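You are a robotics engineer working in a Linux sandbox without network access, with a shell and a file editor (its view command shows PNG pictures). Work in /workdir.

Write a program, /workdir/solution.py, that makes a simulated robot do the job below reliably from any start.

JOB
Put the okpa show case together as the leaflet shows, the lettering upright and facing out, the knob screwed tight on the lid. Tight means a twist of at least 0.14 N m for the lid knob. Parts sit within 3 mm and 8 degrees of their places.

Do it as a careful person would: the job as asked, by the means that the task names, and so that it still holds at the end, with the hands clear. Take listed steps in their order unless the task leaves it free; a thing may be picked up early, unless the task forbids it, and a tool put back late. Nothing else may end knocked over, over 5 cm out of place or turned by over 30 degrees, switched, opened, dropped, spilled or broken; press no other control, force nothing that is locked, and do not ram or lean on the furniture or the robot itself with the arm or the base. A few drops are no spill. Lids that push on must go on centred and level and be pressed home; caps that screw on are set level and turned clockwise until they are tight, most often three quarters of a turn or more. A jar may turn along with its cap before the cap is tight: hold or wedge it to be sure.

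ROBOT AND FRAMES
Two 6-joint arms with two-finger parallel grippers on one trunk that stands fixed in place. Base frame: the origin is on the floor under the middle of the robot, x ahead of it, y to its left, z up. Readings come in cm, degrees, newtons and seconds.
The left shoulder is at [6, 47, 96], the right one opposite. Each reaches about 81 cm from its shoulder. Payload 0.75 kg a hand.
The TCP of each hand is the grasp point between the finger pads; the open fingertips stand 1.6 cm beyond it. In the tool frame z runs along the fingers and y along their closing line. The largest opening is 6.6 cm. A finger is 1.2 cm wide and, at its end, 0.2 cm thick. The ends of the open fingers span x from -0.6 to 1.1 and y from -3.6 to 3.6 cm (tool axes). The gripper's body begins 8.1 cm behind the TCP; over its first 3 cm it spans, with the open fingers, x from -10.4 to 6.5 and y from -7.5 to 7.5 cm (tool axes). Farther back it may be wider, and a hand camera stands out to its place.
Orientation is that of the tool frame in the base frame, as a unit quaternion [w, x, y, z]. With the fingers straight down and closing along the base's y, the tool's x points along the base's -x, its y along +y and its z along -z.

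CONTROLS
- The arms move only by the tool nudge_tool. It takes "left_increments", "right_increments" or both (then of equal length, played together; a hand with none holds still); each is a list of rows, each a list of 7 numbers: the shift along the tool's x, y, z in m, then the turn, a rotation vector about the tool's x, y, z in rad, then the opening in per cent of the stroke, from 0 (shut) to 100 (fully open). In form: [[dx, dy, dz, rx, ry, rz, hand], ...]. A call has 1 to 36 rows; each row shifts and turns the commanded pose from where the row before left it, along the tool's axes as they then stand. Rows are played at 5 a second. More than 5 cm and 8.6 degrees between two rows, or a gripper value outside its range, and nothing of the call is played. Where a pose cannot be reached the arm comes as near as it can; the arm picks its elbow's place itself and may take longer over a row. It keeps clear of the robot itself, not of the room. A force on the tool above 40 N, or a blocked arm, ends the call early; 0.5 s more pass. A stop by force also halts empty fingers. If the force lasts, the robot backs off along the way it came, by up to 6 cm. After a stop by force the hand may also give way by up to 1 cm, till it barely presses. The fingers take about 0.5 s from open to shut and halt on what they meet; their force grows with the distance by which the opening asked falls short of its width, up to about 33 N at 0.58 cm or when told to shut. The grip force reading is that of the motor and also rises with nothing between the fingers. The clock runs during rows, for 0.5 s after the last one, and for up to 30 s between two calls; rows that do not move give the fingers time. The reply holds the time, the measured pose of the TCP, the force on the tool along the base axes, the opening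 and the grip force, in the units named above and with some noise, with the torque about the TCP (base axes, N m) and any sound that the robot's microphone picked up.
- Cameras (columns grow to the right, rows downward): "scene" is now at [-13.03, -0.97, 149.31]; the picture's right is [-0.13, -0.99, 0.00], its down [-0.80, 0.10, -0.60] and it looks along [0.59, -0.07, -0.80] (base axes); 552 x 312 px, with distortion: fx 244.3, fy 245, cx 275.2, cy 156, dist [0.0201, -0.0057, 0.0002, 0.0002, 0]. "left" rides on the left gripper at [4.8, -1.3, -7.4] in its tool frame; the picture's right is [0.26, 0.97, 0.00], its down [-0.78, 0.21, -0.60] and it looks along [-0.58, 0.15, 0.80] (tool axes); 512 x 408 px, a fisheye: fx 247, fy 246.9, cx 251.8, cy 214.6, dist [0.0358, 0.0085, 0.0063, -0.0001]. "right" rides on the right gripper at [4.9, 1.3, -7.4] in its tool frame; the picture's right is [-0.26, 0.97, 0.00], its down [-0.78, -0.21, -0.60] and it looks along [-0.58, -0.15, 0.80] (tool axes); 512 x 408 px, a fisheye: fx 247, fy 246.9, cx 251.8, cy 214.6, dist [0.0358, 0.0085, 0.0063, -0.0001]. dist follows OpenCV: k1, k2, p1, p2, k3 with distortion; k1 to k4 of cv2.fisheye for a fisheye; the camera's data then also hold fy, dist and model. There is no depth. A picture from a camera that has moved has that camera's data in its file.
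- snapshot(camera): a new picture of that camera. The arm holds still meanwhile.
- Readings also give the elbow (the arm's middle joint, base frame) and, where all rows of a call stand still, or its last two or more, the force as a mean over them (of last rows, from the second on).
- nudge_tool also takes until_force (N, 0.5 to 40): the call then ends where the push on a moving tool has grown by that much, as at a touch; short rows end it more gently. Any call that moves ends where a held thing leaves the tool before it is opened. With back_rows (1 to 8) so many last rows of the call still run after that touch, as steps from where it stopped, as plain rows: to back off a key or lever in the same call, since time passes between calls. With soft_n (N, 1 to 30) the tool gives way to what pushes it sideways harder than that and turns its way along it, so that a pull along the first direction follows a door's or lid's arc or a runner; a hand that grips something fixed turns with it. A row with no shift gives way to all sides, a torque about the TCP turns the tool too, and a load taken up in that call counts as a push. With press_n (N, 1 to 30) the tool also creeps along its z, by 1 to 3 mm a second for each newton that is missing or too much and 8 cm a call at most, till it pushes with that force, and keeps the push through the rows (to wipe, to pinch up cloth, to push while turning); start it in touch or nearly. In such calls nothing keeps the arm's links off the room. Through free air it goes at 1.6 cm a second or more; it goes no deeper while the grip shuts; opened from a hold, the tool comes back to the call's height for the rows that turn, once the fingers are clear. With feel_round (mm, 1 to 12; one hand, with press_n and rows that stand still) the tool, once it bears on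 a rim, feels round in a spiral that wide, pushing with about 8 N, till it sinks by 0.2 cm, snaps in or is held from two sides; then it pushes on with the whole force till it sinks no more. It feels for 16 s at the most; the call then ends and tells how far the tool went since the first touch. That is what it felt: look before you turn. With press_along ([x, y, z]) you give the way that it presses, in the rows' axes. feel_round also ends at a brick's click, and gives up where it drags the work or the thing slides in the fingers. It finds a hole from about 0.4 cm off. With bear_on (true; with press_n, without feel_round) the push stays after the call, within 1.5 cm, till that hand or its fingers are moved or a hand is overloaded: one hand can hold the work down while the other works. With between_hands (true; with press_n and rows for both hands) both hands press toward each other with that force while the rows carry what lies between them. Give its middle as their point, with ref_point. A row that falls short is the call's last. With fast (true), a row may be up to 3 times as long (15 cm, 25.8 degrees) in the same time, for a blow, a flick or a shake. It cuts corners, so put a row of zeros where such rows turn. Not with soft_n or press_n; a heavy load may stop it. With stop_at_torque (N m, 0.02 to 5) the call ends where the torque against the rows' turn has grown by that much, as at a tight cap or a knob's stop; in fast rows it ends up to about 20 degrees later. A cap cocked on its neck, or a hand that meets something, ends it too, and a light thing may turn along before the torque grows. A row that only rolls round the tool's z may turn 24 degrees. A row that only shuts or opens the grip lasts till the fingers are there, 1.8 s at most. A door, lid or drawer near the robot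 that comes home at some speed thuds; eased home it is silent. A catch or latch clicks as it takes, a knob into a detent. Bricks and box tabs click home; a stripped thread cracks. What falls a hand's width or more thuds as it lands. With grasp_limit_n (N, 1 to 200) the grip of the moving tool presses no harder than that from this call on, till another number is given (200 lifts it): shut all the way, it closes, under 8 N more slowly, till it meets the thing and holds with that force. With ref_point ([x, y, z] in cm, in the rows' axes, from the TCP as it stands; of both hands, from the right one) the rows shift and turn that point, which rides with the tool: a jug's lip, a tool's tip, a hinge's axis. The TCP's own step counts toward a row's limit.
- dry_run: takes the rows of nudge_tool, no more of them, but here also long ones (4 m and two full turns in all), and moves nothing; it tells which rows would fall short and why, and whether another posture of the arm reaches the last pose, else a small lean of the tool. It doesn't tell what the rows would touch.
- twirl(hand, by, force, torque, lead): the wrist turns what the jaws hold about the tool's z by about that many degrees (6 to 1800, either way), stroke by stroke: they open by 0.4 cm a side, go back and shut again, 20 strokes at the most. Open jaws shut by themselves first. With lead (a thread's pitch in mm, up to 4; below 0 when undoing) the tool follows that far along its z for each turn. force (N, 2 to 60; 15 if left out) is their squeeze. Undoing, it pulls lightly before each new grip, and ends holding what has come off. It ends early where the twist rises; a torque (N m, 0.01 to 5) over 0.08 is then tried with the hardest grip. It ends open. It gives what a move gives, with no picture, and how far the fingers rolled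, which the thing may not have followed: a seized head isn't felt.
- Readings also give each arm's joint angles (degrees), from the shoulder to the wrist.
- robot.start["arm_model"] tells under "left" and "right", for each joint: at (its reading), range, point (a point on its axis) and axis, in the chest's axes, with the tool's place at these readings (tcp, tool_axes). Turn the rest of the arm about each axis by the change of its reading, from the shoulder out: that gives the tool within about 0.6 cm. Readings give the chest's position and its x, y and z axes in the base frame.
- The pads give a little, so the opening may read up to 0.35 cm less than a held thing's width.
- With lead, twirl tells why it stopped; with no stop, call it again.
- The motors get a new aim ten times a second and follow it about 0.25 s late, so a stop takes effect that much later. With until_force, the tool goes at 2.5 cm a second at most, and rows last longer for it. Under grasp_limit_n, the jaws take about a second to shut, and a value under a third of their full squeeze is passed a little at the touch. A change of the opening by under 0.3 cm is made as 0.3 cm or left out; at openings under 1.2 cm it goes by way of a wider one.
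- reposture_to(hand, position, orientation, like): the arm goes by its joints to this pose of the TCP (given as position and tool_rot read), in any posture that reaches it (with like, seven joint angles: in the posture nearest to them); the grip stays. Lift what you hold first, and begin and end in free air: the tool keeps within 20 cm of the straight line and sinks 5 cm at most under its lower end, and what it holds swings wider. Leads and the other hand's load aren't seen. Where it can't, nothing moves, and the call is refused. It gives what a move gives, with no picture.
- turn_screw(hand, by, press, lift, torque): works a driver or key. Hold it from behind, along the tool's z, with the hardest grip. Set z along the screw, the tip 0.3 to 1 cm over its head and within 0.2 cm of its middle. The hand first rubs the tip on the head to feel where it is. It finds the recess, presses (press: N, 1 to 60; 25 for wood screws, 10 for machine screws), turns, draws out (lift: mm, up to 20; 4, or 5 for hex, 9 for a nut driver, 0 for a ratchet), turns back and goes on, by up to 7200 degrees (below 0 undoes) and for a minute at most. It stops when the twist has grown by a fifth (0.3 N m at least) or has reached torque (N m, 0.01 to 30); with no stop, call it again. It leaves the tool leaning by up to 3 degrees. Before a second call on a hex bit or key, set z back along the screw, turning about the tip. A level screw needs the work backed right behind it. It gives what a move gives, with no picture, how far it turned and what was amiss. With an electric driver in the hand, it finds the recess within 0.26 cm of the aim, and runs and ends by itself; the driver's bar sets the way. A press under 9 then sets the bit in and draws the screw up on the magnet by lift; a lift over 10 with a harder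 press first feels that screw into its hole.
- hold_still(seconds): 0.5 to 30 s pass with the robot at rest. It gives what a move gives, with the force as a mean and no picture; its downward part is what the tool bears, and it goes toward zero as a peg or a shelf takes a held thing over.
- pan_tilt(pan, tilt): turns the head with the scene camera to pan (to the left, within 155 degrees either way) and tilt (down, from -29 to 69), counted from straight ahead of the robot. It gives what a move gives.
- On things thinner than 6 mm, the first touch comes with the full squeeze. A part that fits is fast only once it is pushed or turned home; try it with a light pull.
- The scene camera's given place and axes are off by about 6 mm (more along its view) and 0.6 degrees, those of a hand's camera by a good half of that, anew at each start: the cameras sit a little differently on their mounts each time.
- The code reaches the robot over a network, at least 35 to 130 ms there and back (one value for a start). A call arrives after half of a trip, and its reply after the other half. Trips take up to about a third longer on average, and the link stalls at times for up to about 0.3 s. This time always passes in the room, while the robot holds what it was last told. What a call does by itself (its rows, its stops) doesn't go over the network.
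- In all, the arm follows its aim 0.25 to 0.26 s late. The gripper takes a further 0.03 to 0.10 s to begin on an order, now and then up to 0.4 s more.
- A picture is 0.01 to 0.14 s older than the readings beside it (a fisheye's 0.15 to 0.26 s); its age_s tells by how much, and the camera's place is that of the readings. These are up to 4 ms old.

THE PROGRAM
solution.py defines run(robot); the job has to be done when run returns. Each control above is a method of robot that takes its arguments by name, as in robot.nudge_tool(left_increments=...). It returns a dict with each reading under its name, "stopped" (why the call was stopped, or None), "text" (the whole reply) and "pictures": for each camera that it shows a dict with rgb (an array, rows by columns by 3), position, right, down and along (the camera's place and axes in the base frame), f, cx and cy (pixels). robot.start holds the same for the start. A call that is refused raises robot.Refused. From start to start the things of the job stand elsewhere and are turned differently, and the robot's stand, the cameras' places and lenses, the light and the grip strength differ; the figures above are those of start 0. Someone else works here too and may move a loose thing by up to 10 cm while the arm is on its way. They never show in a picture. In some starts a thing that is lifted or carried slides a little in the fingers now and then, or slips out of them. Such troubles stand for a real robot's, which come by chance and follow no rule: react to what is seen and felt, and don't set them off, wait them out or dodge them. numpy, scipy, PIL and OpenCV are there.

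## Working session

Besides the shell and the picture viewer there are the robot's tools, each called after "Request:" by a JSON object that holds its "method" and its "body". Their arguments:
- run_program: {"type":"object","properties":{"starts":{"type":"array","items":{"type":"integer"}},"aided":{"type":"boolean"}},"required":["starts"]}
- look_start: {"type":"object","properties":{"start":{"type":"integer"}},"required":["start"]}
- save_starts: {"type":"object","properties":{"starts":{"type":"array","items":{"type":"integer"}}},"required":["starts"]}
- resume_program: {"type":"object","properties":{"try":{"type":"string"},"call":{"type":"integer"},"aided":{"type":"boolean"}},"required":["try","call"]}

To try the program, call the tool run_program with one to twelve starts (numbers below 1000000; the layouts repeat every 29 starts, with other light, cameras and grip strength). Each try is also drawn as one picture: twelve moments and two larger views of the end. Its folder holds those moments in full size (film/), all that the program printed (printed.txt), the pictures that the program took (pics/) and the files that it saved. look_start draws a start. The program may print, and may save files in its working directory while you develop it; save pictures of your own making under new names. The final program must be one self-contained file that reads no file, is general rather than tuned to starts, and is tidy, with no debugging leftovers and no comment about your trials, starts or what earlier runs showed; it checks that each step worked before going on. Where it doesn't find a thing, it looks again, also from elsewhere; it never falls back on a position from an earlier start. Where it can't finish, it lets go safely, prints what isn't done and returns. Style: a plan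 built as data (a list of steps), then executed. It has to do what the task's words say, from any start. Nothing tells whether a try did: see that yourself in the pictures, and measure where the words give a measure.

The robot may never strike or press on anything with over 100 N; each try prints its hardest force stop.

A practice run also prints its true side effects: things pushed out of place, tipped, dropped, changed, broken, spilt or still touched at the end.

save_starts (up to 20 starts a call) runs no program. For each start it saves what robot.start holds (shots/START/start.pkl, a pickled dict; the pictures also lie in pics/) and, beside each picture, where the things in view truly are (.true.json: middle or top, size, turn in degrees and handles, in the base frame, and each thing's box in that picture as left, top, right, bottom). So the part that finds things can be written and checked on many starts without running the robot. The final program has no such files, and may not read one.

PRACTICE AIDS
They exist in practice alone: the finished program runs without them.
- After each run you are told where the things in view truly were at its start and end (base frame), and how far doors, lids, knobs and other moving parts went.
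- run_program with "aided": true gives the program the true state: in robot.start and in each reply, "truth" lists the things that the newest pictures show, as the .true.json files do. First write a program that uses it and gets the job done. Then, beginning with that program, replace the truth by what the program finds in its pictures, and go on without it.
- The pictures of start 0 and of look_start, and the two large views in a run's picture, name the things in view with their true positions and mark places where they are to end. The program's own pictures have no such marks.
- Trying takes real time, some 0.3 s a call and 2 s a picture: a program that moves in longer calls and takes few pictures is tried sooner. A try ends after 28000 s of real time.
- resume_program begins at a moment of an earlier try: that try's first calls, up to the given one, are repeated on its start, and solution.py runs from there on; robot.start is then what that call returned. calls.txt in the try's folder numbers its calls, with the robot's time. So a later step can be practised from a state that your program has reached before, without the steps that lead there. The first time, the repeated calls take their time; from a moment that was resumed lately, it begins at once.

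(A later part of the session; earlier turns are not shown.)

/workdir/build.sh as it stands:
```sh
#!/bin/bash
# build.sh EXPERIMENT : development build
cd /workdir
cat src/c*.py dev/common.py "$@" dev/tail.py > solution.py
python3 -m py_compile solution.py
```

```bash
cd /workdir && cat src/c1_geometry.py src/c2_shapes.py
```

```text
"""Builds the okpa show case: plinth, posts, panes, top frame, lid and knob.

Lengths are in cm and angles in degrees.  A pose is a 4 x 4 matrix; a small change of a pose is a
6-vector (shift, rotation vector in radians) along its own axes.
"""
import contextlib
import itertools
from collections import Counter
from dataclasses import astuple, dataclass, field, replace
from functools import cached_property

import cv2
import numpy as np
from scipy.ndimage import gaussian_filter1d, maximum_filter1d
from scipy.optimize import linprog
from scipy.sparse.csgraph import dijkstra
from scipy.spatial import ConvexHull
from scipy.spatial.transform import Rotation

X, Y, Z = np.eye(3)


class Trouble(Exception):
    """A step did not work out."""


class NoWay(Trouble):
    """An arm has no clear way to its goal."""


# ---------------------------------------------------------------------------------------- geometry

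def pose(rotation=np.eye(3), position=(0, 0, 0)):
    out = np.eye(4)
    out[:3, :3], out[:3, 3] = rotation, position
    return out


def shift(x=0.0, y=0.0, z=0.0):
    return pose(position=(x, y, z))


def turn(axis, degrees):
    """Rotation about the axis 'x', 'y' or 'z'; an array of angles gives an array of poses."""
    angle = np.radians(degrees)
    i, j = {'x': (1, 2), 'y': (2, 0), 'z': (0, 1)}[axis]
    out = np.tile(np.eye(4), np.shape(angle) + (1, 1))
    out[..., i, i] = out[..., j, j] = np.cos(angle)
    out[..., j, i], out[..., i, j] = np.sin(angle), -np.sin(angle)
    return out


def inv(m):
    return pose(m[:3, :3].T, -m[:3, :3].T @ m[:3, 3])


def apply(m, points):
    return np.asarray(points, float) @ np.swapaxes(m[..., :3, :3], -1, -2) + (m[:3, 3] if m.ndim == 2 else m[:, None, :3, 3])


def exp(change):
    return pose(Rotation.from_rotvec(change[3:]).as_matrix(), change[:3])


def log(m):
    return np.r_[m[:3, 3], Rotation.from_matrix(m[:3, :3]).as_rotvec()]


def adjoint(m):
    r = m[:3, :3]
    return np.block([[r, np.cross(m[:3, 3], r.T).T], [np.zeros((3, 3)), r]])


def unit(v):
    return v / (np.linalg.norm(v, axis=-1, keepdims=True) + 1e-12)


def dot(a, b):
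    return (a * b).sum(-1)


def ramp(values, low, high):
    return np.clip((values - low) / (high - low), 0, 1)


def grid(*axes):
    return np.stack(np.meshgrid(*axes, indexing='ij'), -1).reshape(-1, len(axes))


def spread(*values):
    """Covariance from the standard deviations of three shifts (cm) and three turns (degrees)."""
    return np.diag(np.r_[values[:3], np.radians(values[3:])] ** 2)


def seen_from(frame, covariance):
    """A covariance along the axes of this frame, restated along those of the frame in which it is given."""
    return adjoint(frame) @ covariance @ adjoint(frame).T


def apart(a, b):
    """Distance and angle between two poses."""
    change = log(inv(a) @ b)
    return np.linalg.norm(change[:3]), np.degrees(np.linalg.norm(change[3:]))


def between(a, b, step=1.0, angle=3.0):
    """Poses on the straight way from a (left out) to b."""
    distance, degrees = apart(a, b)
    count = int(max(1, np.ceil(distance / step), np.ceil(degrees / angle)))
    return [a @ exp(log(inv(a) @ b) * (i + 1) / count) for i in range(count)]


def heading(m):
    return np.degrees(np.arctan2(m[1, 0], m[0, 0]))


def wrap(degrees, period=360.0):
    return (degrees + period / 2) % period - period / 2


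def flat(x, y, z, yaw):
    return shift(x, y, z) @ turn('z', yaw)


def pointing(azimuth, tilt, roll=0.0):
    """Tool orientation: fingers down, then tilted toward the azimuth, the camera on the low side."""
    return turn('z', azimuth) @ turn('y', 180 - tilt) @ turn('z', roll)


# -------------------------------------------------------------------------------------- kinematics

JOINT_RANGE = np.array([[-175, -104, 2, -175, -105, -175], [175, 70, 178, 175, 126, 175]], float)
UPPER_ARM, FOREARM, WRIST_TO_TCP = np.array([6.0, 0.0, 30.0]), 30.0, 20.0
REACH = 58.7


def shoulder(side):
    return np.array([6.0, 47.0 * side, 96.0])


def links(q, side):
    """Frames after each joint, then the tool's; q may be an array of postures."""
    q = np.moveaxis(np.asarray(q, float), -1, 0)
    steps = [shift(*shoulder(side)) @ turn('z', -side * q[0]), turn('y', q[1]),
             shift(*UPPER_ARM) @ turn('y', q[2] - 90), shift(FOREARM) @ turn('x', -side * q[3]),
             turn('y', q[4]), turn('x', -side * q[5]), shift(WRIST_TO_TCP) @ turn('y', 90)]
    return list(itertools.accumulate(steps, np.matmul))


def forward(q, side):
    return links(q, side)[-1]


def screws(q, side):
    """Twist of the tool in the base frame for each radian of each joint."""
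    axes = (-side * Z, Y, Y, -side * X, Y, -side * X)
    return np.array([adjoint(link)[:, 3:] @ axis for link, axis in zip(links(q, side), axes)]).T


def stretch(tool, side):
    """Distance from the shoulder to the wrist."""
    return np.linalg.norm(tool[:3, 3] - WRIST_TO_TCP * tool[:3, 2] - shoulder(side))


def inverse(tool, side):
    """Joint angles for a tool pose, elbow up and wrist bent the usual way."""
    wrist = tool[:3, 3] - WRIST_TO_TCP * tool[:3, 2] - shoulder(side)
    upper, span = np.linalg.norm(UPPER_ARM), np.linalg.norm(wrist)
    crank = np.degrees(np.arctan2(UPPER_ARM[0], UPPER_ARM[2]))

    def corner(a, b, opposite):
        return np.degrees(np.arccos(np.clip((a * a + b * b - opposite ** 2) / (2 * a * b), -1, 1)))

    waist = np.degrees(np.arctan2(wrist[1], wrist[0]))
    lift = np.degrees(np.arccos(wrist[2] / span)) - corner(upper, span, FOREARM) - crank
    elbow = 180 - corner(upper, FOREARM, span) + crank
    r = inv(turn('z', waist) @ turn('y', lift + elbow - 90)) @ tool @ turn('y', -90)
    first, bend, last = np.degrees([np.arctan2(r[1, 0], -r[2, 0]), np.arccos(np.clip(r[0, 0], -1, 1)),
                                    np.arctan2(r[0, 1], r[0, 2])])
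    return np.array([-side * waist, lift, elbow, -side * first, bend, -side * last])


# ------------------------------------------------------------------------------------------ shapes

@dataclass
class Edge:
    """An edge between two faces, and how its inner side looks as an outline and with both faces in view."""
    start: np.ndarray
    end: np.ndarray
    normal: np.ndarray
    other: np.ndarray
    outline: str
    crease: str = 'crease'

    def moved(self, by):
        return Edge(*apply(by, [self.start, self.end]), *[by[:3, :3] @ n for n in (self.normal, self.other)], self.outline, self.crease)


@dataclass
class Shape:
    """Edges for the cameras, boxes (low and high corner) for collisions, and boxes that block the view.

    The shape counts as seen where this share of the points on its edges is found, and at least so many.
    """
    edges: list
    boxes: list
    screens: list | None = None
    share: float = 0.45
    least: int = 20

    def __post_init__(self):
        self.screens = self.boxes if self.screens is None else self.screens

    @cached_property
    def columns(self):
        return [np.array(column) for column in zip(*map(astuple, self.edges))]

    def points(self, spacing=1.5):
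        return np.vstack([box_points(low, high, spacing) for low, high in self.boxes])


def box_points(low, high, spacing):
    points = grid(*[np.linspace(a, b, int(np.ceil((b - a) / spacing)) + 1) for a, b in zip(low, high)])
    return points[(np.isclose(points, low) | np.isclose(points, high)).any(1)]


def oblong(half_x, half_y, x=0.0, y=0.0):
    return [(x + half_x, y + half_y), (x - half_x, y + half_y), (x - half_x, y - half_y), (x + half_x, y - half_y)]


def block(half_x, half_y, bottom, top, x=0.0, y=0.0):
    return np.array([x - half_x, y - half_y, bottom]), np.array([x + half_x, y + half_y, top])


def prism(outline, bottom, top, cue, which='top bottom sides'):
    """Edges of an upright prism; a clockwise outline gives those of a hole."""
    outline = np.array(outline, float)
    normals = [unit(np.array([dy, -dx, 0])) for dx, dy in np.roll(outline, -1, 0) - outline]
    edges = []
    for i, (a, b) in enumerate(zip(outline, np.roll(outline, -1, 0))):
        if 'top' in which:
            edges.append(Edge(np.r_[a, top], np.r_[b, top], Z, normals[i], cue))
        if 'bottom' in which:
            edges.append(Edge(np.r_[a, bottom], np.r_[b, bottom], -Z, normals[i], cue))
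        if 'sides' in which and np.cross(normals[i - 1], normals[i])[2] > 0:
            edges.append(Edge(np.r_[a, bottom], np.r_[a, top], normals[i - 1], normals[i], cue))
    return edges


def mark(outline, height, cue):
    return [Edge(e.start, e.end, Z, Z, cue, cue) for e in prism(outline, height, height, cue, 'top')]


def lathe(profile, cue, count=12):
    """Edges of a turned body, from its radius at each height; only its outline is looked for."""
    rings = np.array([np.c_[circle(radius, count), np.full(count, height)] for radius, height in profile])
    faces = unit(np.cross(np.roll(rings[:-1], -1, 1) - rings[:-1], rings[1:] - rings[:-1]))
    faces = np.concatenate([np.tile(-Z, (1, count, 1)), faces, np.tile(Z, (1, count, 1))])
    return ([Edge(ring[i - 1], ring[i], faces[k, i - 1], faces[k + 1, i - 1], cue, '') for k, ring in enumerate(rings) for i in range(count)]
            + [Edge(rings[k, i], rings[k + 1, i], faces[k + 1, i - 1], faces[k + 1, i], cue, '')
               for k in range(len(rings) - 1) for i in range(count)])


def circle(radius, count):
    angles = 2 * np.pi * np.arange(count) / count
    return np.c_[np.cos(angles), np.sin(angles)] * radius


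CORNERS = ((1, 1), (-1, 1), (-1, -1), (1, -1))
CASE_HALF, SOCKET_AT = (13.0, 9.5), np.array([11.5, 8.0])
PLINTH_TOP, SOCKET_DEPTH, SOCKET_HALF = 2.6, 2.0, 1.05
POST_HALF, POST_LENGTH, GROOVE_HALF, GROOVE_DEPTH, BEVEL = 1.0, 15.5, 0.2, 0.5, (0.15, 0.3)
POST_FLIP = shift(z=POST_LENGTH) @ turn('z', 90) @ turn('x', 180)
PANE_HEIGHT, PANE_HALF, LONG_PANE, SHORT_PANE = 12.6, 0.15, 10.9, 7.4
FRAME_HEIGHT, FRAME_INNER, FRAME_SOCKET = 1.8, (10.0, 6.5), 0.8
LID_HALF, LID_PLATE, LID_PLUG, BOSS_RADIUS, BOSS_TOP, STUD_TOP = (11.18, 7.68), (0.7, 1.3), (9.9, 6.4), 1.3, 2.7, 3.8
KNOB_RADIUS, KNOB_HEIGHT, STUD_RADIUS, THREAD_START = 1.65, 2.4, 0.29, 3.1
BOARD_HALF, BOARD_TOP, RACK_TOP = (16.0, 14.0), 0.9, 2.7
POST_RACK = block(2.3, 11.5, BOARD_TOP, RACK_TOP, 12.55, 1.5)
POST_STANDS = [flat(12.55, y, BOARD_TOP, yaw) for y, yaw in ((-7.5, 0), (-1.5, 180), (4.5, -90), (10.5, 90))]
SLOTS, SLOT_HALF, COMB_AT, COMB_HALF, COMB_TOP = (3.62, 7.32, 11.02, 14.72), 0.22, 5.0, 0.78, 3.14
PANE_STANDS = [flat(x, 0, BOARD_TOP, -90) for x in SLOTS]
LEAFLET, LEAFLET_LEAN = (42.0, 31.0), 38.0


def plinth_shape():
    edges = prism(oblong(*CASE_HALF), 0, PLINTH_TOP, 'blue') + mark(oblong(10, 6.5), PLINTH_TOP + 0.08, '-blue')
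    for corner in CORNERS:
        edges += mark(oblong(SOCKET_HALF, SOCKET_HALF, *SOCKET_AT * corner), PLINTH_TOP, '-light')
    return Shape(edges, [block(*CASE_HALF, 0, PLINTH_TOP)])


def post_shape():
    """The grooves face +x and +y; the ends are bevelled and the grooves flare there."""
    (inset, rise), a, g, d = BEVEL, POST_HALF, GROOVE_HALF, POST_HALF - GROOVE_DEPTH

    def outline(a, g):
        return [(-a, -a), (a, -a), (a, -g), (d, -g), (d, g), (a, g), (a, a), (g, a), (g, d), (-g, d), (-g, a), (-a, a)]

    edges = prism(outline(a, g), rise, POST_LENGTH - rise, 'any', 'sides')
    for end, up, which in ((0, -1, 'bottom'), (POST_LENGTH, 1, 'top')):
        level = end - up * rise
        for outer, inner in zip(prism(outline(a, g), level, level, 'any', which), prism(outline(a - inset, g + inset), end, end, 'any', which)):
            if outer.start @ outer.other > d + 0.1:
                bevel = unit(outer.other * rise + inner.normal * inset)
                edges += [Edge(inner.start, inner.end, inner.normal, bevel, 'any'), Edge(outer.start, outer.end, outer.other, bevel, 'any')]
    cores = [((-a, -a), (d, d)), ((d, -a), (a, -g)), ((-a, d), (-g, a)), ((g, g), (a, a))]
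    return Shape(edges, [block(a, a, 0, POST_LENGTH)], [(np.r_[low, rise], np.r_[high, POST_LENGTH - rise]) for low, high in cores])


def pane_shape(half_length):
    edges = [replace(edge, crease='') for edge in prism(oblong(half_length, PANE_HALF), 0, PANE_HEIGHT, 'glass')]
    return Shape(edges, [block(half_length, PANE_HALF, 0, PANE_HEIGHT)], [], 0.25, 10)


def frame_shape():
    (a, b), (c, d) = CASE_HALF, FRAME_INNER
    edges = prism(oblong(a, b), 0, FRAME_HEIGHT, 'blue') + prism(oblong(c, d)[::-1], 0, FRAME_HEIGHT, 'blue')
    return Shape(edges, [block((a - c) / 2, b, 0, FRAME_HEIGHT, x=s * (a + c) / 2) for s in (1, -1)]
                 + [block(a, (b - d) / 2, 0, FRAME_HEIGHT, y=s * (b + d) / 2) for s in (1, -1)])


def lid_shape():
    edges = prism(oblong(*LID_HALF), *LID_PLATE, 'light') + lathe([(BOSS_RADIUS, LID_PLATE[1]), (BOSS_RADIUS, BOSS_TOP)], 'any')
    return Shape(edges + lathe([(STUD_RADIUS, BOSS_TOP), (STUD_RADIUS, STUD_TOP)], 'any', 6),
                 [block(*LID_HALF, *LID_PLATE), block(*LID_PLUG, 0, LID_PLATE[0]), block(0.85, 0.85, LID_PLATE[1], BOSS_TOP)])


def knob_shape():
    profile = [(KNOB_RADIUS - 0.02, 0), (KNOB_RADIUS, KNOB_HEIGHT - 0.24), (KNOB_RADIUS - 0.2, KNOB_HEIGHT)]
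    return Shape(lathe(profile, 'red'), [block(1.3, 1.3, 0, KNOB_HEIGHT)], [block(1, 1, 0, KNOB_HEIGHT)], least=10)


def post_board_shape():
    return Shape(prism(oblong(*BOARD_HALF), 0, BOARD_TOP, 'wood'), [block(*BOARD_HALF, 0, BOARD_TOP), POST_RACK])


def pane_board_shape():
    """The panes stand in the slots of two combs."""
    plate, edges = block(*BOARD_HALF, 0, BOARD_TOP), prism(oblong(*BOARD_HALF), 0, BOARD_TOP, 'wood')
    teeth = [((b - a) / 2 - SLOT_HALF, (a + b) / 2, y) for a, b in zip(SLOTS, SLOTS[1:]) for y in (COMB_AT, -COMB_AT)]
    for half, x, y in teeth:
        edges += prism(oblong(half, COMB_HALF, x, y), BOARD_TOP, COMB_TOP, 'any', 'top sides')
    return Shape(edges, [plate] + [block(np.ptp(SLOTS) / 2 + 1.6, COMB_HALF, BOARD_TOP, COMB_TOP, np.mean(SLOTS), y) for y in (COMB_AT, -COMB_AT)],
                 [plate] + [block(half, COMB_HALF, BOARD_TOP, COMB_TOP, x, y) for half, x, y in teeth])


def leaflet_shape():
    """It leans back from its foot; the boxes are steps behind its face."""
    run, rise = LEAFLET[1] / 12 * np.array([np.sin(np.radians(LEAFLET_LEAN)), np.cos(np.radians(LEAFLET_LEAN))])
    return Shape([], [block(run, LEAFLET[0] / 2, 0, (i + 1) * rise, (i + 1.5) * run) for i in range(12)], [])


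def finger_corners(opening, side):
    """Corners of the hull of one finger, in the tool frame."""
    sections = [(1.56, (-0.13, 0.83), (0.0, 0.23)), (-4.5, (-2.3, 2.7), (0.4, 2.9)), (-8.1, (-2.6, 2.7), (0.4, 3.6))]
    return np.array([(x, side * (y + opening / 2), z) for z, xs, ys in sections for x in xs for y in ys])


PAD = np.array([[0.35, 0, -0.5], [0.35, 0, 0.4], [0.35, 0, 1.3]])
CAMERA_BOX = block(2.0, 2.6, -11.0, -6.6, x=4.8)
BODY_BOXES = [block(2.8, 7.5, -11.0, -8.1), block(3.9, 2.6, -15.2, -9.8, x=-6.7), block(4.0, 4.0, -22.0, -11.0)]
GRIPPER_BOXES = [CAMERA_BOX, *BODY_BOXES]
```

```bash
cd /workdir && cat src/c3_vision.py src/c4_world.py
```

```text
# ------------------------------------------------------------------------------------------ vision

class Picture:
    def __init__(self, data):
        self.rgb = np.asarray(data['rgb'], np.float32)
        self.focal, self.centre = np.array([data['f'], data.get('fy', data['f'])]), np.array([data['cx'], data['cy']])
        self.dist, self.fisheye = np.r_[data.get('dist', []), np.zeros(5)], data.get('model') == 'fisheye'
        axes = np.array([data['right'], data['down'], data['along']]).T
        self.given = pose(Rotation.from_matrix(axes).as_matrix(), data['position'])
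        self.grain = np.percentile(np.linalg.norm(gaussian_filter1d(cv2.blur(self.rgb, (1, 5))[::8], 0.6, axis=1, order=1), axis=2), 25) * 1.25

    def project(self, points):
        """Pixels of points given in the camera's frame."""
        k, xy = self.dist, points[..., :2]
        if self.fisheye:
            radius = np.linalg.norm(xy, axis=-1, keepdims=True) + 1e-9
            t = np.minimum(np.arctan2(radius, points[..., 2:]), 1.6)
            return xy / radius * t * (1 + k[0] * t ** 2 + k[1] * t ** 4 + k[2] * t ** 6 + k[3] * t ** 8) * self.focal + self.centre
        xy = xy / np.maximum(points[..., 2:], 1e-3)
        r2 = np.minimum((xy ** 2).sum(-1, keepdims=True), 3)
        return xy * (1 + k[0] * r2 + k[1] * r2 ** 2) * self.focal + self.centre

    def contains(self, pixels, border=5):
        inside = ((pixels > border) & (pixels < np.array(self.rgb.shape[1::-1]) - 1 - border)).all(-1)
        return inside & (np.linalg.norm(pixels - self.centre, axis=-1) < 277 - border) if self.fisheye else inside

    def colours(self, pixels):
        pixels = pixels.astype(np.float32)
        return np.maximum(cv2.remap(self.rgb, pixels[..., 0], pixels[..., 1], cv2.INTER_CUBIC, borderMode=cv2.BORDER_REPLICATE), 0)


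def cues(rgb):
    red, green, blue = np.moveaxis(rgb, -1, 0)
    total = red + green + blue + 30
    return {'blue': (blue - red) / total * 4, 'wood': (red - blue) / total * 7, 'red': (red - green) / total * 3,
            'light': np.log(total) * 2.5}


def glass_edges(colour):
    """How much each step along lines of colours is like that onto a clear, faintly green pane: strength and likeness."""
    light, green = colour.mean(-1), colour[..., 1] - colour[..., 0]
    steps = 6.5 * gaussian_filter1d(np.stack([light / 5, green]), 2.4, axis=2, order=1)
    light = gaussian_filter1d(light, 2.4, axis=1)
    due = np.stack([(105 - light) * 0.3 / 5, 0.08 * light + 1])
    size = np.linalg.norm(due, axis=0)
    strength = (steps * due).sum(0) / size ** 2
    stray = np.linalg.norm(steps - np.clip(strength, 0, 1.9) * due, axis=0) / size
    return strength, np.clip(1.5 * strength - 0.3, 0, 0.9) / (1 + maximum_filter1d(stray, 7, axis=1) ** 4)


def box_planes(low, high):
    return np.r_[np.c_[np.eye(3), -high], np.c_[-np.eye(3), low]]


def hidden(points, eye, solids):
    """Which points lie behind one of the convex solids (planes with outward normals)."""
    out = np.zeros(len(points), bool)
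    for planes in solids:
        near, far = points @ planes[:, :3].T + planes[:, 3] + 0.03, planes[:, :3] @ eye + planes[:, 3] + 0.03
        crossing = near / np.where(near == far, 1e-9, near - far)
        enter, leave = np.where(near > far, crossing, 0).max(1), np.where(near <= far, crossing, 1).min(1)
        out |= np.maximum(enter, 0) < np.minimum(leave, 1)
    return out


@dataclass
class Probes:
    """Points on the visible edges of a shape, with the edge's direction and its inner side."""
    point: np.ndarray
    along: np.ndarray
    inward: np.ndarray
    cue: np.ndarray
    edge: np.ndarray


def probes(shape, camera, picture, solids, spacing=4.0):
    """The camera's pose and the solids are given in the shape's frame."""
    start, end, normal, other, outline, crease = shape.columns
    eye, to_camera, along = camera[:3, 3], inv(camera), unit(end - start)
    sight = unit(np.cross(along, np.cross(eye - start, along)))
    (averted, facing), drawn = np.sort([dot(sight, normal), dot(sight, other)], 0), dot(normal, other) > 0.999
    cue, inward = np.where(averted > 0, crease, outline), np.where(drawn[:, None], np.cross(normal, along), -normal - other)
    edgewise = (cue == 'glass') & (np.abs(unit(eye - (start + end) / 2)[:, 1]) < 0.3)
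    pixels = picture.project(apply(to_camera, np.linspace(start, end, 40, axis=1)))
    lengths = np.cumsum(np.linalg.norm(np.diff(pixels, axis=1, prepend=pixels[:, :1]), axis=2), 1)
    margin = np.where(crease == '', 1, 3)
    span = lengths[:, -1] - 2 * margin
    counts = np.minimum(span // spacing + 1, 40).astype(int) * ((facing > 0.1 * drawn) & (cue != '') & ~edgewise & (span > 0))
    edge = np.repeat(np.arange(len(counts)), counts)
    places = [np.interp(margin[i] + span[i] * (np.arange(n) + 0.5) / n, lengths[i], np.linspace(0, 1, 40)) for i, n in enumerate(counts) if n]
    point = start[edge] + np.concatenate([[], *places])[:, None] * (end - start)[edge]
    seen = picture.contains(picture.project(apply(to_camera, point))) & ~hidden(point, eye, solids)
    return Probes(point[seen], *[column[edge[seen]] for column in (along, inward, cue)], edge[seen]) if seen.sum() >= shape.least else None


def scan(picture, camera, probe, width):
    """Looks across each probe: pixel, normal, offsets, gradient in linear light, and likeness to the edge."""
    to_camera = inv(camera)
    pixel, ahead, inside = (picture.project(apply(to_camera, probe.point + 0.01 * d)) for d in (0, probe.along, probe.inward))
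    tangent = unit(ahead - pixel)
    normal = tangent[:, ::-1] * [1, -1]
    normal *= np.where(((inside - pixel) * normal).sum(1) < 0, -1, 1)[:, None]
    offsets = np.arange(-width - 4, width + 4.1, 0.5)
    line = pixel[:, None] + normal[:, None] * offsets[:, None]
    colour = np.mean([picture.colours(line + tangent[:, None] * k) for k in range(-2, 3)], 0)
    contrast, gradient = (np.linalg.norm(gaussian_filter1d(c, 1.2, axis=1, order=1), axis=2) for c in (colour, colour ** 2))
    contrast = np.maximum(contrast - picture.grain, 0)
    likeness = contrast / (contrast + 2.5) * picture.contains(line, 1)
    maps = cues(colour)
    for cue in set(probe.cue) - {'any'}:
        rows = probe.cue == cue
        if cue == 'crease':
            likeness[rows] *= 0.5
        elif cue == 'glass':
            wide = np.mean([picture.colours(line[rows] + tangent[rows, None] * k) for k in range(-4, 5)], 0)
            gradient[rows], likeness[rows] = glass_edges(wide)
            likeness[rows] *= picture.contains(line[rows], 1)
        else:
            level = maps[cue.strip('-')][rows] * (-1 if cue[0] == '-' else 1)
            likeness[rows] *= np.clip(2 * (np.roll(level, -5, 1) - np.roll(level, 5, 1)) - 0.2, 0, 1)
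    return pixel, normal, offsets[8:-8], gradient[:, 8:-8], likeness[:, 8:-8]


def nearest_edges(offsets, gradient, likeness):
    """For each probe the offset of the best edge near it, to a fraction of a pixel, and its likeness."""
    rows = np.arange(len(gradient))
    likeness = likeness * (gradient >= np.roll(gradient, 1, 1)) * (gradient >= np.roll(gradient, -1, 1))
    likeness[:, [0, -1]] = 0
    at = np.clip((likeness * np.exp(-0.5 * (offsets / 1.5) ** 2)).argmax(1), 1, len(offsets) - 2)
    before, top, after = (gradient[rows, at + k] for k in (-1, 0, 1))
    return offsets[at] + np.clip(0.25 * (before - after) / np.minimum(before - 2 * top + after, -1e-6), -0.5, 0.5), likeness[rows, at]


@dataclass
class Match:
    """Camera pose in a shape's frame as its edges give it, with the information and the share of edges found."""
    camera: np.ndarray
    information: np.ndarray
    slope: np.ndarray
    share: float
    good: bool
    evidence: float
    probe: Probes  # DEV
    found: np.ndarray  # DEV


def match(picture, shape, guess, covariance, solids):
    """Fits a shape to a picture: a random search within the covariance, then robust least squares."""
    random, prior, change = np.random.default_rng(0), np.linalg.inv(covariance), np.zeros(6)
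    width = None
    for finishing in range(8):
        camera = guess @ exp(change)
        probe = probes(shape, camera, picture, solids)
        if probe is None:
            return None
        base = picture.project(apply(inv(camera), probe.point))
        motion = np.stack([picture.project(apply(inv(guess @ exp(change + 1e-4 * d)), probe.point)) - base for d in np.eye(6)], -1) / 1e-4
        if width is None:
            doubt = np.percentile(np.sqrt(np.einsum('nij,jk,nik->n', motion, covariance, motion)), 75)
            width, scope = float(np.clip(np.ceil(2.5 * doubt), 4, 32)), 1.0
        pixel, normal, offsets, gradient, likeness = scan(picture, camera, probe, width)
        jacobian, rows = np.einsum('ni,nij->nj', normal, motion), np.arange(len(pixel))
        weight = np.minimum(1, 5 / np.bincount(probe.edge)[probe.edge])
        if width >= 4:
            mean, scatter = np.zeros(6), covariance * scope ** 2 * 1.5
            for blur in width / np.array([5, 7, 10, 14, 20]):
                score = gaussian_filter1d(maximum_filter1d(likeness ** 2, 2 * int(blur) + 1, axis=1), 2 * blur, axis=1, mode='constant')
                trials = random.multivariate_normal(mean, scatter, 1200, method='eigh', check_valid='ignore')
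                columns = np.clip(np.rint(2 * (trials @ jacobian.T + width)).astype(int), 0, len(offsets) - 1)
                total = score[rows, columns] @ np.sqrt(weight) - 0.25 * np.einsum('ni,ij,nj->n', trials + change, prior, trials + change)
                best = trials[np.argsort(-total)[:50]]
                mean, scatter = best.mean(0), np.cov(best.T) * 1.5
            change, width, scope = change + mean, (np.ceil(width * 0.45) if width > 9 else 3.0), scope * 0.45
            continue
        (offset, quality), step = nearest_edges(offsets, gradient, likeness), np.zeros(6)
        for _ in range(8):
            trust = weight * quality ** 2 * (quality > 0.12) / (1 + ((offset - jacobian @ step) / (0.3 * width)) ** 2) ** 2 / 0.35 ** 2
            information = jacobian.T @ (jacobian * trust[:, None])
            step = np.linalg.solve(information + prior, jacobian.T @ (trust * offset) - prior @ change)
        change, width = change + step, width - 0.5
        if width < 2:
            break
    residual = offset - jacobian @ step
    found = (quality > 0.2) & (np.abs(residual) < 1)
    good = found.mean() >= shape.share and found.sum() >= shape.least
    return Match(guess @ exp(change), information, jacobian.T @ (trust * residual), found.mean(), good, weight @ (found - shape.share)
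                 , probe, found  # DEV
                 )


def grooves(picture, camera, solids):
    """Votes for a post's +x and +y faces bearing its grooves, and not their opposites: a groove is darker than its face."""
    votes, eye = np.zeros(4), camera[:3, 3]
    for i, face in enumerate(turn('z', np.arange(0, 360, 90))):
        points = apply(face, grid([POST_HALF], [-0.55, 0, 0.55], np.linspace(1, POST_LENGTH - 1, 40)))
        pixels = picture.project(apply(inv(camera), points))
        clear = (picture.contains(pixels) & ~hidden(points, eye, solids)).reshape(3, -1).all(0)
        if clear.sum() > 8 and unit(apply(inv(face), eye)[:2] - [POST_HALF, 0])[0] > 0.35:
            light = picture.colours(pixels.reshape(3, -1, 2))[:, clear].sum(2) + 1
            votes[i] = np.sign(0.9 - np.median(light[1] / light[::2].mean(0)))
    return votes[:2] - votes[2:]


def pin_down(shape, views, at, covariance):
    """Fits a post to several views (picture, camera pose, solids) in turn; returns the evidence, the pose and the grooves' votes."""
    evidence, votes = 0.0, np.zeros(2)
    for picture, camera, solids in views:
        eye, solids = inv(at) @ camera, [planes @ at for planes in solids]
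        fit = match(picture, shape, eye, seen_from(inv(eye), covariance), solids + [box_planes(*box) for box in shape.screens])
        if fit is not None:
            at, carry = camera @ inv(fit.camera), adjoint(inv(fit.camera))
            covariance = np.linalg.inv(np.linalg.inv(covariance) + carry.T @ fit.information @ carry) + spread(0.1, 0.1, 0.1, 0.3, 0.3, 0.3)
            evidence, votes = evidence + fit.evidence, votes + grooves(picture, fit.camera, solids)
        if evidence < -3:
            break
    return evidence + votes.sum(), at, votes


# ----------------------------------------------------------------------------- estimate of the room

class Thing:
    """A frame that rides on its parent, with six entries in the world's covariance."""
    stray = spread(0.3, 0.3, 0, 0, 0, 1)

    def __init__(self, world, name, parent, local, covariance, shape=None):
        self.world, self.name, self.parent, self.local, self.shape = world, name, parent, local, shape
        self.at, self.lost = world.enrol(self, covariance), False

    @property
    def present(self):
        return not self.lost and (self.parent is None or self.parent.present)

    @property
    def pose(self):
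        return self.local if self.parent is None else self.parent.pose @ self.local

    def jacobian(self):
        out = np.zeros((6, len(self.world.covariance))) if self.parent is None else self.parent.jacobian()
        out[:, self.at] += adjoint(self.pose)
        return out

    def correct(self, change):
        self.local = self.local @ exp(change)

    @property
    def screens(self):
        return self.shape.screens if self.shape else []

    def solids(self):
        return [box_planes(*box) @ inv(self.pose) for box in self.screens] if self.present else []

    def guesses(self, share):
        """Other places on its parent to try when only this share of its edges is found where it should be."""
        return []


class Hand:
    """The true tool frame: the read joint angles plus lasting offsets and backlash."""
    OFFSET, PLAY, PLAY_TRAVEL = 2.0, np.array([0.17, 0.08, 0.08, 0.15, 0.12, 0.2]), np.array([0.5, 10, 10, 1, 3, 0.5])
    stray = np.diag(np.radians(np.r_[np.zeros(6), 2.5 * PLAY]) ** 2)
    present = True

    def __init__(self, world, name, readings):
        self.world, self.name, self.side, self.shape = world, name, 1 if name == 'left' else -1, None
        self.base = Thing(world, name + ' base', None, shift(*shoulder(self.side)), spread(0.15, 0.15, 0.15, 0.15, 0.15, 0.15))
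        self.at, self.joints = world.enrol(self, np.zeros((12, 12))), None
        self.forget()
        self.take(readings)

    def forget(self):
        self.errors = np.zeros(12)
        self.world.reset(self, np.diag(np.radians(np.r_[[self.OFFSET] * 6, self.PLAY]) ** 2))

    def take(self, readings):
        w, *xyz = readings[self.name + '_tool_rot']
        self.read = pose(Rotation.from_quat([*xyz, w]).as_matrix(), readings[self.name + '_position'])
        self.opening, self.force = readings[self.name + '_opening'], np.array(readings[self.name + '_contact_force'])
        joints = np.delete(np.array(readings[self.name + '_joint angles'], float), 2)
        if self.joints is not None:
            self.slacken(np.maximum(np.abs(joints - self.joints) - 0.11, 0))
        self.joints = joints

    def slacken(self, travel):
        """Joints that have moved forget their backlash, and their offsets drift a little."""
        keep, covariance = np.r_[np.ones(6), np.exp(-travel / self.PLAY_TRAVEL)], self.world.covariance
        self.errors *= keep
        covariance[self.at] *= keep[:, None]
        covariance[:, self.at] *= keep
        covariance[self.at, self.at] += np.diag(np.radians(1) ** 2 * np.r_[0.015 ** 2 * travel, self.PLAY ** 2 * (1 - keep[6:] ** 2)])

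    @property
    def offsets(self):
        return self.errors[:6] + self.errors[6:]

    @property
    def mount(self):
        return self.base.pose @ shift(*-shoulder(self.side))

    @property
    def pose(self):
        return self.mount @ forward(self.joints + self.offsets, self.side) @ inv(forward(self.joints, self.side)) @ self.read

    def posture(self, tool):
        """Joint readings at which the tool truly has this pose."""
        return inverse(inv(self.mount) @ tool, self.side) - self.offsets

    def jacobian(self):
        out = self.base.jacobian()
        out[:, self.at] = np.tile(screws(self.joints + self.offsets, self.side), 2)
        return out

    def correct(self, change):
        self.errors = self.errors + np.degrees(change)

    def solids(self):
        back, forearm = inv(self.pose), inv(links(self.joints + self.offsets, self.side)[2])
        hulls = [ConvexHull(finger_corners(self.opening, side)).equations - [0, 0, 0, 0.1] for side in (1, -1)]
        hulls += [box_planes(*box) for box in BODY_BOXES]
        return [planes @ back for planes in hulls] + [box_planes(*block(17, 3.5, -3.5, 3.5, x=15)) @ forearm]


CONVINCING = 0.88


class World:
    """One Kalman filter over the arms' errors, the cameras' mounts and the poses of all things."""

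    def __init__(self):
        self.members, self.covariance = [], np.zeros((0, 0))

    def enrol(self, member, covariance):
        at = slice(len(self.covariance), len(self.covariance) + len(covariance))
        self.covariance = np.pad(self.covariance, (0, len(covariance)))
        self.covariance[at, at] = covariance
        self.members.append(member)
        return at

    def relation(self, frame, base):
        """Pose of a frame in another, and how it changes with the state."""
        return inv(base.pose) @ frame.pose, adjoint(inv(frame.pose)) @ (frame.jacobian() - base.jacobian())

    def doubt(self, frame, base, slack=0.0):
        jacobian = self.relation(frame, base)[1]
        return jacobian @ (self.covariance + slack) @ jacobian.T + spread(*[0.003] * 6)

    def slack(self, *members):
        """A covariance for what these members may have strayed unnoticed."""
        out = np.zeros_like(self.covariance)
        for member in filter(None, members):
            out[member.at, member.at] = member.stray
        return out

    def fuse(self, frame, base, measured, information, slope=np.zeros(6)):
        """Takes in a measured pose of a frame in another."""
        total = np.zeros(len(self.covariance))
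        for _ in range(3):
            now, jacobian = self.relation(frame, base)
            gain = self.covariance @ jacobian.T @ np.linalg.inv(np.eye(6) + information @ jacobian @ self.covariance @ jacobian.T)
            change = gain @ (slope + information @ (jacobian @ total - log(inv(measured) @ now))) - total
            for member in self.members:
                member.correct(change[member.at])
            total += change
        self.covariance -= gain @ information @ jacobian @ self.covariance
        self.covariance = (self.covariance + self.covariance.T) / 2

    def attach(self, thing, parent, axes=np.eye(4)):
        """From now on the thing rides on this parent, where it is; its own axes may be laid anew."""
        local, jacobian = self.relation(thing, parent)
        mapping = np.eye(len(self.covariance))
        mapping[thing.at] = adjoint(inv(axes)) @ jacobian
        self.covariance = mapping @ self.covariance @ mapping.T
        thing.parent, thing.local = parent, local @ axes

    def reset(self, member, covariance):
        self.covariance[member.at] = self.covariance[:, member.at] = 0
        self.covariance[member.at, member.at] = covariance

    def put(self, thing, parent, local, covariance):
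        """Forgets where the thing was and starts from this guess."""
        self.reset(thing, covariance)
        thing.parent, thing.local, thing.lost = parent, local, False

    def loosen(self, thing, covariance):
        self.covariance[thing.at, thing.at] += covariance

    def solids(self, frame=np.eye(4), without=None):
        """All that blocks the view, in a frame with this pose."""
        return [planes @ frame for member in self.members if member is not without for planes in member.solids()]

    def measure(self, picture, camera, thing, local, slack=0.0):
        """Matches the thing's edges in a picture, supposing it to be near this place on its parent."""
        at = thing.parent.pose @ local
        solids = self.solids(at, thing) + [box_planes(*box) for box in thing.shape.screens]
        return match(picture, thing.shape, inv(at) @ camera.pose, self.doubt(camera, thing, slack), solids)

    def observe(self, picture, camera, thing):
        """Refines the estimate with the thing's edges; where they fit badly, it looks wider and at other places."""
        best = self.measure(picture, camera, thing, thing.local)
        if best is not None:
            slack, bar, jump = self.slack(thing, camera.parent), best.evidence, None
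            for local, penalty in [(thing.local, 3)] * int(best.share < CONVINCING) + [(guess, 6) for guess in thing.guesses(best.share)]:
                other = self.measure(picture, camera, thing, local, slack)
                if other is not None and other.good and other.share > thing.shape.share + 0.15 and other.evidence - penalty > bar:
                    best, bar, jump = other, other.evidence - penalty, local
            if jump is not None:
                self.jumped(camera, thing, jump, best)  # DEV
                thing.local, self.covariance = jump, self.covariance + slack
        if best is not None and best.good:
            self.fuse(camera, thing, best.camera, best.information, best.slope)
        self.seen(picture, camera, thing, best)  # DEV
        return best is not None and best.good

    def in_view(self, picture, camera, thing):
        """How many points on the thing's edges this picture should show."""
        probe = probes(thing.shape, inv(thing.pose) @ camera.pose, picture, self.solids(thing.pose))
        return 0 if probe is None else len(probe.point)
```

```bash
cd /workdir && cat dev/common.py dev/tail.py dev/z1.py dev/exp.sh dev/off.py
```

```text
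def truths(o):
    out=[]
    for t in o.get('truth') or []:
        if 'size' in t and not any(u['name']==t['name'] and u['centre']==t['centre'] for u in out): out.append(t)
    return out
def aided_things(r):
    w=r.world;T=truths(r.link.start);table=Thing(w,'table',None,shift(0,0,74),spread(.001,.001,.05,.01,.01,.01))
    out={}
    def add(n,t,sh,yaw=0): out[n]=Thing(w,n,table,flat(*t['centre'][:2],t['foot_top_z'][0]-74,t['yaw']+yaw),spread(.05,.05,.05,.05,.05,.4),sh)
    g=lambda n:[t for t in T if t['name']==n]
    for n,k,sh in(('plinth','show case plinth',plinth_shape()),('frame','top frame',frame_shape()),('lid','show case lid',lid_shape()),('knob','lid knob',knob_shape()),('front','lettered pane',pane_shape(LONG_PANE)),('back','long plain pane',pane_shape(LONG_PANE))):
        if g(k): add(n,g(k)[0],sh)
    for i,t in enumerate(sorted(g('corner post'),key=lambda t:t['centre'][1])): add(f'post{i}',t,post_shape())
    for i,t in enumerate(sorted(g('short pane'),key=lambda t:t['centre'][0])): add(f'short{i}',t,pane_shape(SHORT_PANE))
    out['table']=table
    return out
def jgo(r,arm,*tools):
    for t in tools: assert stretch(t,arm.side)<59.8,(stretch(t,arm.side),P6(t))
    r.follow({arm:paced([inverse(arm.read,arm.side)]+[arm.posture(t) for t in tools],arm.side)})
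def at(x,y,z,az=0,tilt=0,roll=0): return shift(x,y,z)@pointing(az,tilt,roll)
def settle(r,arm,goal,n=3,tol=.12):
    for i in range(n):
        d=D6(goal,arm.pose)
        if np.linalg.norm(d[:3])<tol and np.linalg.norm(d[3:])<.6: break
        r.glide(arm,goal,.7)
    print('  settle',arm.name,i,D6(goal,arm.pose))
def r2(d): d=np.radians(d);return np.array([[np.cos(d),-np.sin(d)],[np.sin(d),np.cos(d)]])
def aided_init(j,T,tight=False):
    g=lambda n:[t for t in T if t['name']==n];w=j.world;cov=spread(.1,.1,.02,.03,.03,.6)
    ps=sorted(g('corner post'),key=lambda t:t['centre'][1]);ya=ps[0]['yaw']
    L=np.mean([p['centre'][:2] for p in ps],0)-r2(ya)@[12.55,1.5];w.put(j.boards[0],j.table,flat(*L,0,ya),cov)
    p=g('lettered pane')[0];yb=p['yaw']+90;R=np.array(p['centre'][:2])-r2(yb)@[3.6,0];w.put(j.boards[1],j.table,flat(*R,0,yb),cov)
    for n,x in(('show case plinth',j.plinth),('top frame',j.frame),('show case lid',j.lid),('lid knob',j.knob)):
        t=g(n)[0];w.put(x,j.table,flat(*t['centre'][:2],t['foot_top_z'][0]-74,t['yaw']),cov)
    w.put(j.leaflet,j.table,flat((L[0]+R[0])/2+21,(L[1]+R[1])/2,0,0),cov)
def describe(t):
    if t is None: return 'NONE'
    def gs(h):
        g=h.grasp;return '%s tilt %.0f%s at %s c%.1f%s'%(h.arm.name[0],np.degrees(np.arccos(-g[2,2].clip(-1,1))),'^' if g[2,0]>.01 else '',np.round(g[:3,3],1),h.cost,' drop %.0f'%h.drop if h.drop else '')
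    return '%-13s cost %.1f seat %s | '%(t.part.name,t.cost,None if t.seat is None else np.round(t.seat[:2,3],1))+gs(t.pick)+(' c%.1f d%.0f'%(t.place.cost,t.place.drop) if t.relay is None else ' => '+gs(t.place)+' via %s'%np.round(P6(t.relay)[[0,1,5]]))
def tr(link,part):
    T=[u for u in truths(link.last) if part.name.split()[-1] in u['name'] and 'board' not in u['name']]
    T=sorted(T,key=lambda u:np.linalg.norm(np.array(u['centre'][:2])-part.pose[:2,3]))[:1]
    return [{k:v for k,v in u.items() if k not in('box','size')} for u in T]
def errs(j,T):
    out='';g=lambda n:[t for t in T if t['name']==n]
    for x,n,dy in((j.boards[0],'post board',90),(j.boards[1],'pane board',90),(j.plinth,'show case plinth',0),(j.frame,'top frame',0),(j.lid,'show case lid',0),(j.knob,'lid knob',None)):
        if not x.present: out+=' %s:LOST'%n.split()[-1][:3];continue
        if not g(n): continue
        t=g(n)[0];d=np.linalg.norm(x.pose[:2,3]-t['centre'][:2]);a=0 if dy is None else wrap(heading(x.pose)-t['yaw']-dy,180)
        out+=' %s %.1f,%.0f%s'%(n.replace('show case ','')[:3],d,a,' BAD' if d>2.5 or abs(a)>6 else '')
    return out


# ---- development harness
import pickle, time, os, traceback
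np.set_printoptions(precision=2, suppress=True, linewidth=190)
class Logged:
    def __init__(s, r):
        s.r = r; s.start = r.start; s.Refused = r.Refused; s.log = [('start', {}, r.start)]; s.truth = {}; s.note(r.start)
    def note(s, o):
        s.last = o
        for t in o.get('truth') or []: pass
    def __getattr__(s, n):
        def f(**k):
            o = getattr(s.r, n)(**k); s.log.append((n, k, o)); s.note(o)
            odd = [l for l in o['text'].split('\n') if not l.startswith(('t:', 'left_', 'right_', 'chest', 'head')) and 'allow a turn' not in l]
            if odd and n != 'snapshot' and VERBOSE: print('  !!', len(s.log) - 1, n, o['stopped'], odd)
            return o
        return f
VERBOSE = True
SEEN = []
def _seen(self, picture, camera, thing, result):
    n = len(LINK.log) - 1
    if result is None:
        SEEN.append((n, camera.name, thing.name, None, None, False)); return
    SEEN.append((n, camera.name, thing.name, picture.project(apply(inv(result.camera), result.probe.point)), result.found, result.good))
    if VERBOSE > 1 or not result.good: print('   see', n, camera.name[0], thing.name, '%.2f %d' % (result.share, result.found.sum()), result.good)
def _jumped(self, camera, thing, jump, best):
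    print('   wide', len(LINK.log) - 1, camera.name[0], thing.name, 'same' if jump is thing.local else 'JUMP', '%.2f' % best.share, D6(thing.pose, camera.pose @ inv(best.camera)))
World.seen, World.jumped = _seen, _jumped
def P6(m):
    return np.r_[m[:3, 3], Rotation.from_matrix(m[:3, :3]).as_euler('ZYX', degrees=True)[::-1]]
def D6(a, b):
    c = log(inv(a) @ b); return np.r_[c[:3], np.degrees(c[3:])]
def S6(c):
    return np.sqrt(np.diag(c)) * [1, 1, 1, 57.3, 57.3, 57.3]
import builtins
_F = []
def print(*a, **k):
    if _F: builtins.print(*a, file=_F[0], flush=True)
    else: builtins.print(*a, **k)
_run = run
def run(robot):
    global LINK
    _F.append(open('dev.txt', 'w'))
    LINK = Logged(robot)
    try: globals().get('main', _run)(LINK)
    except Exception as e: print(traceback.format_exc()); builtins.print(len(LINK.log) - 1, repr(e)[:150])
    finally: pickle.dump(dict(log=LINK.log, seen=SEEN), open('log.pkl', 'wb'))
def done(job, step):
    print('DONE', len(LINK.log) - 1, step.task, 'cpu %.0f' % time.process_time())
    for p in job.parts:
        if p.seat is not None and not hasattr(p, 'told'): p.told = 1; print('  truth', tr(LINK, p), P6(p.pose))
    checkpoint(job)
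def troubled(job, step, trouble):
    print('TROUBLE', len(LINK.log) - 1, [f.name for f in traceback.extract_tb(trouble.__traceback__)][1:])
    builtins.print(len(LINK.log) - 1, step.task[:22], '-', str(trouble)[:70])
    checkpoint(job)

import sys, io, types
class _U(pickle.Unpickler):
    def find_class(s, m, n): return globals()[n] if m == 'sol' else super().find_class(m, n)
def checkpoint(j):
    mod = sys.modules.setdefault('sol', types.ModuleType('sol'))
    for n, c in list(globals().items()):
        if isinstance(c, type) and c.__module__ in (__name__, 'sol'): c.__module__ = 'sol'; setattr(mod, n, c)
    link, j.link = j.link, None
    n = len(link.log) - 1 + getattr(j, 'base_call', 0)
    pickle.dump(j, open(f'state{n}.pkl', 'wb')); j.link = link
    pass
def restore(link, blob, n):
    import base64, zlib
    j = _U(io.BytesIO(zlib.decompress(base64.b85decode(blob)))).load(); j.link = link; j.base_call = n
    return j
def arm_drops(job, kinds):
    rng = np.random.default_rng(int(abs(job.left.read[0, 3]) * 1000))
    follow = Robot.follow
    def dropping(self, paths):
        arm, postures = next(iter(paths.items()))
        stack = [f.name for f in traceback.extract_stack()]
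        if arm.held and 'drive' in stack and 'set_back' not in stack and 'watch' not in stack and arm.held.name in kinds and not hasattr(arm.held, 'dropped') and len(postures) > 6 and ('hand_over' not in stack or rng.random() < .5) and (arm.held.name != 'post' or sum(p.seat is not None for p in job.posts) in WHICH):
            arm.held.dropped = True
            k = int(rng.uniform(0.2, 1.0) * len(postures)); aims = arm.aims(postures)
            self.play({arm: aims[:k]})
            print('DROP', len(LINK.log), arm.held.name, P6(arm.held.pose))
            arm.grip = 100 * (arm.held.kind.width + 1.0) / STROKE; self.play({arm: aims[k:k + 3] or [arm.aim]})
            arm.grip = 0.0; self.play({arm: [arm.aim] * 4})
            raise Trouble('dropped for practice')
        return follow(self, paths)
    Robot.follow = dropping
def main(link):
    job = Assembler(link)
    arm_drops(job, KINDS)
    for s in [s for s in plan(job) if 'pane' not in s.task and 'tight' not in s.task][:STEPS]:
        s.attempts = min(s.attempts, 4)
        if not execute(job, s):
            builtins.print('FAILED', s.task)
            if 'post' not in s.task or 'frame' in s.task: break
            bad = [p for p in job.posts if p.seat is None and (p.held or p.fallen or p.lost or p in job.wanted or p.parent is job.plinth)]
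            break
#!/bin/bash
# exp.sh RUNDIR CALL EXP: development build that starts from a saved state
cd /workdir
python3 - "$1" "$2" <<'P' > /tmp/blob.py
import sys,zlib,base64
print('BLOB=%r;CALL=%s'%(base64.b85encode(zlib.compress(open(f'runs/{sys.argv[1]}/state{sys.argv[2]}.pkl','rb').read())),sys.argv[2]))
P
./build.sh /tmp/blob.py $3
"""offline helpers: exec the development build and walk a log"""
import glob,pickle,sys,os
os.chdir('/workdir');sys.path.insert(0,'/workdir/dev')
_src=''.join(open(f).read() for f in sorted(glob.glob('src/c*.py'))+['dev/common.py','dev/tail.py'])
open('/tmp/lib.py','w').write(_src);sys.path.insert(0,'/tmp')
import lib
from lib import *
from builtins import print
from sheet import sheet
def load(run):
    return pickle.load(open(glob.glob(f'/workdir/runs/{int(run):03d}_*')[0]+'/log.pkl','rb'))['log']
class Fake:
    Refused=Exception
    def __init__(s,start): s.start=start;s.log=[0]
def offline(log):
    lib.LINK=Fake(log[0][2]);lib.VERBOSE=0;World.seen=World.jumped=lambda *a:None
    return Robot(lib.LINK)
def overlay(pic,C,shape,solids=(),scale=2,box=None,col=(0,255,0),img=None,spacing=3):
    if img is None: img=cv2.resize(pic.rgb.astype(np.uint8),None,fx=scale,fy=scale,interpolation=cv2.INTER_CUBIC)
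    p=probes(shape,C,pic,solids,spacing)
    if p is not None:
        for u in (pic.project(apply(inv(C),p.point))+.5)*scale-.5: cv2.circle(img,(int(u[0]+.5),int(u[1]+.5)),0 if scale<3 else 1,col,-1)
    return img
def dims(make,d,views,its=8,sd=.15,verbose=True):
    """views: (picture, C, cov, other solids)"""
    d=np.array(d,float);d0=d.copy()
    for it in range(its):
        H=np.eye(len(d))/sd**2;g=-(d-d0)/sd**2;sh=make(d);st=[];out=[]
        for pic,C,cov,sol in views:
            so=sol+[box_planes(*b) for b in sh.screens]
            m=match(pic,sh,C,cov,so)
            if m is None or m.found.sum()<10: out.append(None);continue
            out.append(m);p=m.probe;px,n,offs,G,L=scan(pic,m.camera,p,3);e,q=nearest_edges(offs,G,L)
            t=np.array([np.linalg.norm(x-sh.edges[k].start)/np.linalg.norm(sh.edges[k].end-sh.edges[k].start) for x,k in zip(p.point,p.edge)])
            def pr(s,x):
                P=np.array([s.edges[k].start*(1-u)+s.edges[k].end*u for k,u in zip(p.edge,t)]);return (pic.project(apply(inv(m.camera@exp(x)),P))*n).sum(1)
            b=pr(sh,np.zeros(6));Jd=np.array([pr(make(d+1e-4*v),np.zeros(6))-b for v in np.eye(len(d))]).T/1e-4;Jc=np.array([pr(sh,1e-5*v)-b for v in np.eye(6)]).T/1e-5
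            w=np.minimum(1,8/np.bincount(p.edge)[p.edge])*q**2/(1+(e/(1.5 if it<3 else .7))**2)**2/.3**2;pri=np.linalg.inv(cov)
            Hc=Jc.T@(Jc*w[:,None])+pri;Xc=Jc.T@(Jd*w[:,None])
            H+=Jd.T@(Jd*w[:,None])-Xc.T@np.linalg.solve(Hc,Xc);g+=Jd.T@(w*e)-Xc.T@np.linalg.solve(Hc,Jc.T@(w*e)-pri@log(inv(C)@m.camera))
            st.append((m.share,np.sqrt(np.mean(e[m.found]**2))))
        d=d+np.linalg.solve(H,g)
        if verbose and it in(0,its-2,its-1): print(np.round(d,3).tolist(),np.mean(st,0),len(st))
    print(' sd',np.round(np.sqrt(np.diag(np.linalg.inv(H))),3).tolist());return d,out

_logs={}
def state(run,n):
    """job, and the log of that run"""
    import io
    j=lib._U(open(f'/workdir/runs/{run}/state{n}.pkl','rb')).load()
    if run not in _logs: _logs[run]=pickle.load(open(f'/workdir/runs/{run}/log.pkl','rb'))['log']
    lib.LINK=j.link=Fake(_logs[run][0][2]);return j,_logs[run]
def picture_at(log,n):
    while log[n][0]!='snapshot': n-=1
    c=log[n][1]['camera'];return Picture(log[n][2]['pictures'][c]),c
```

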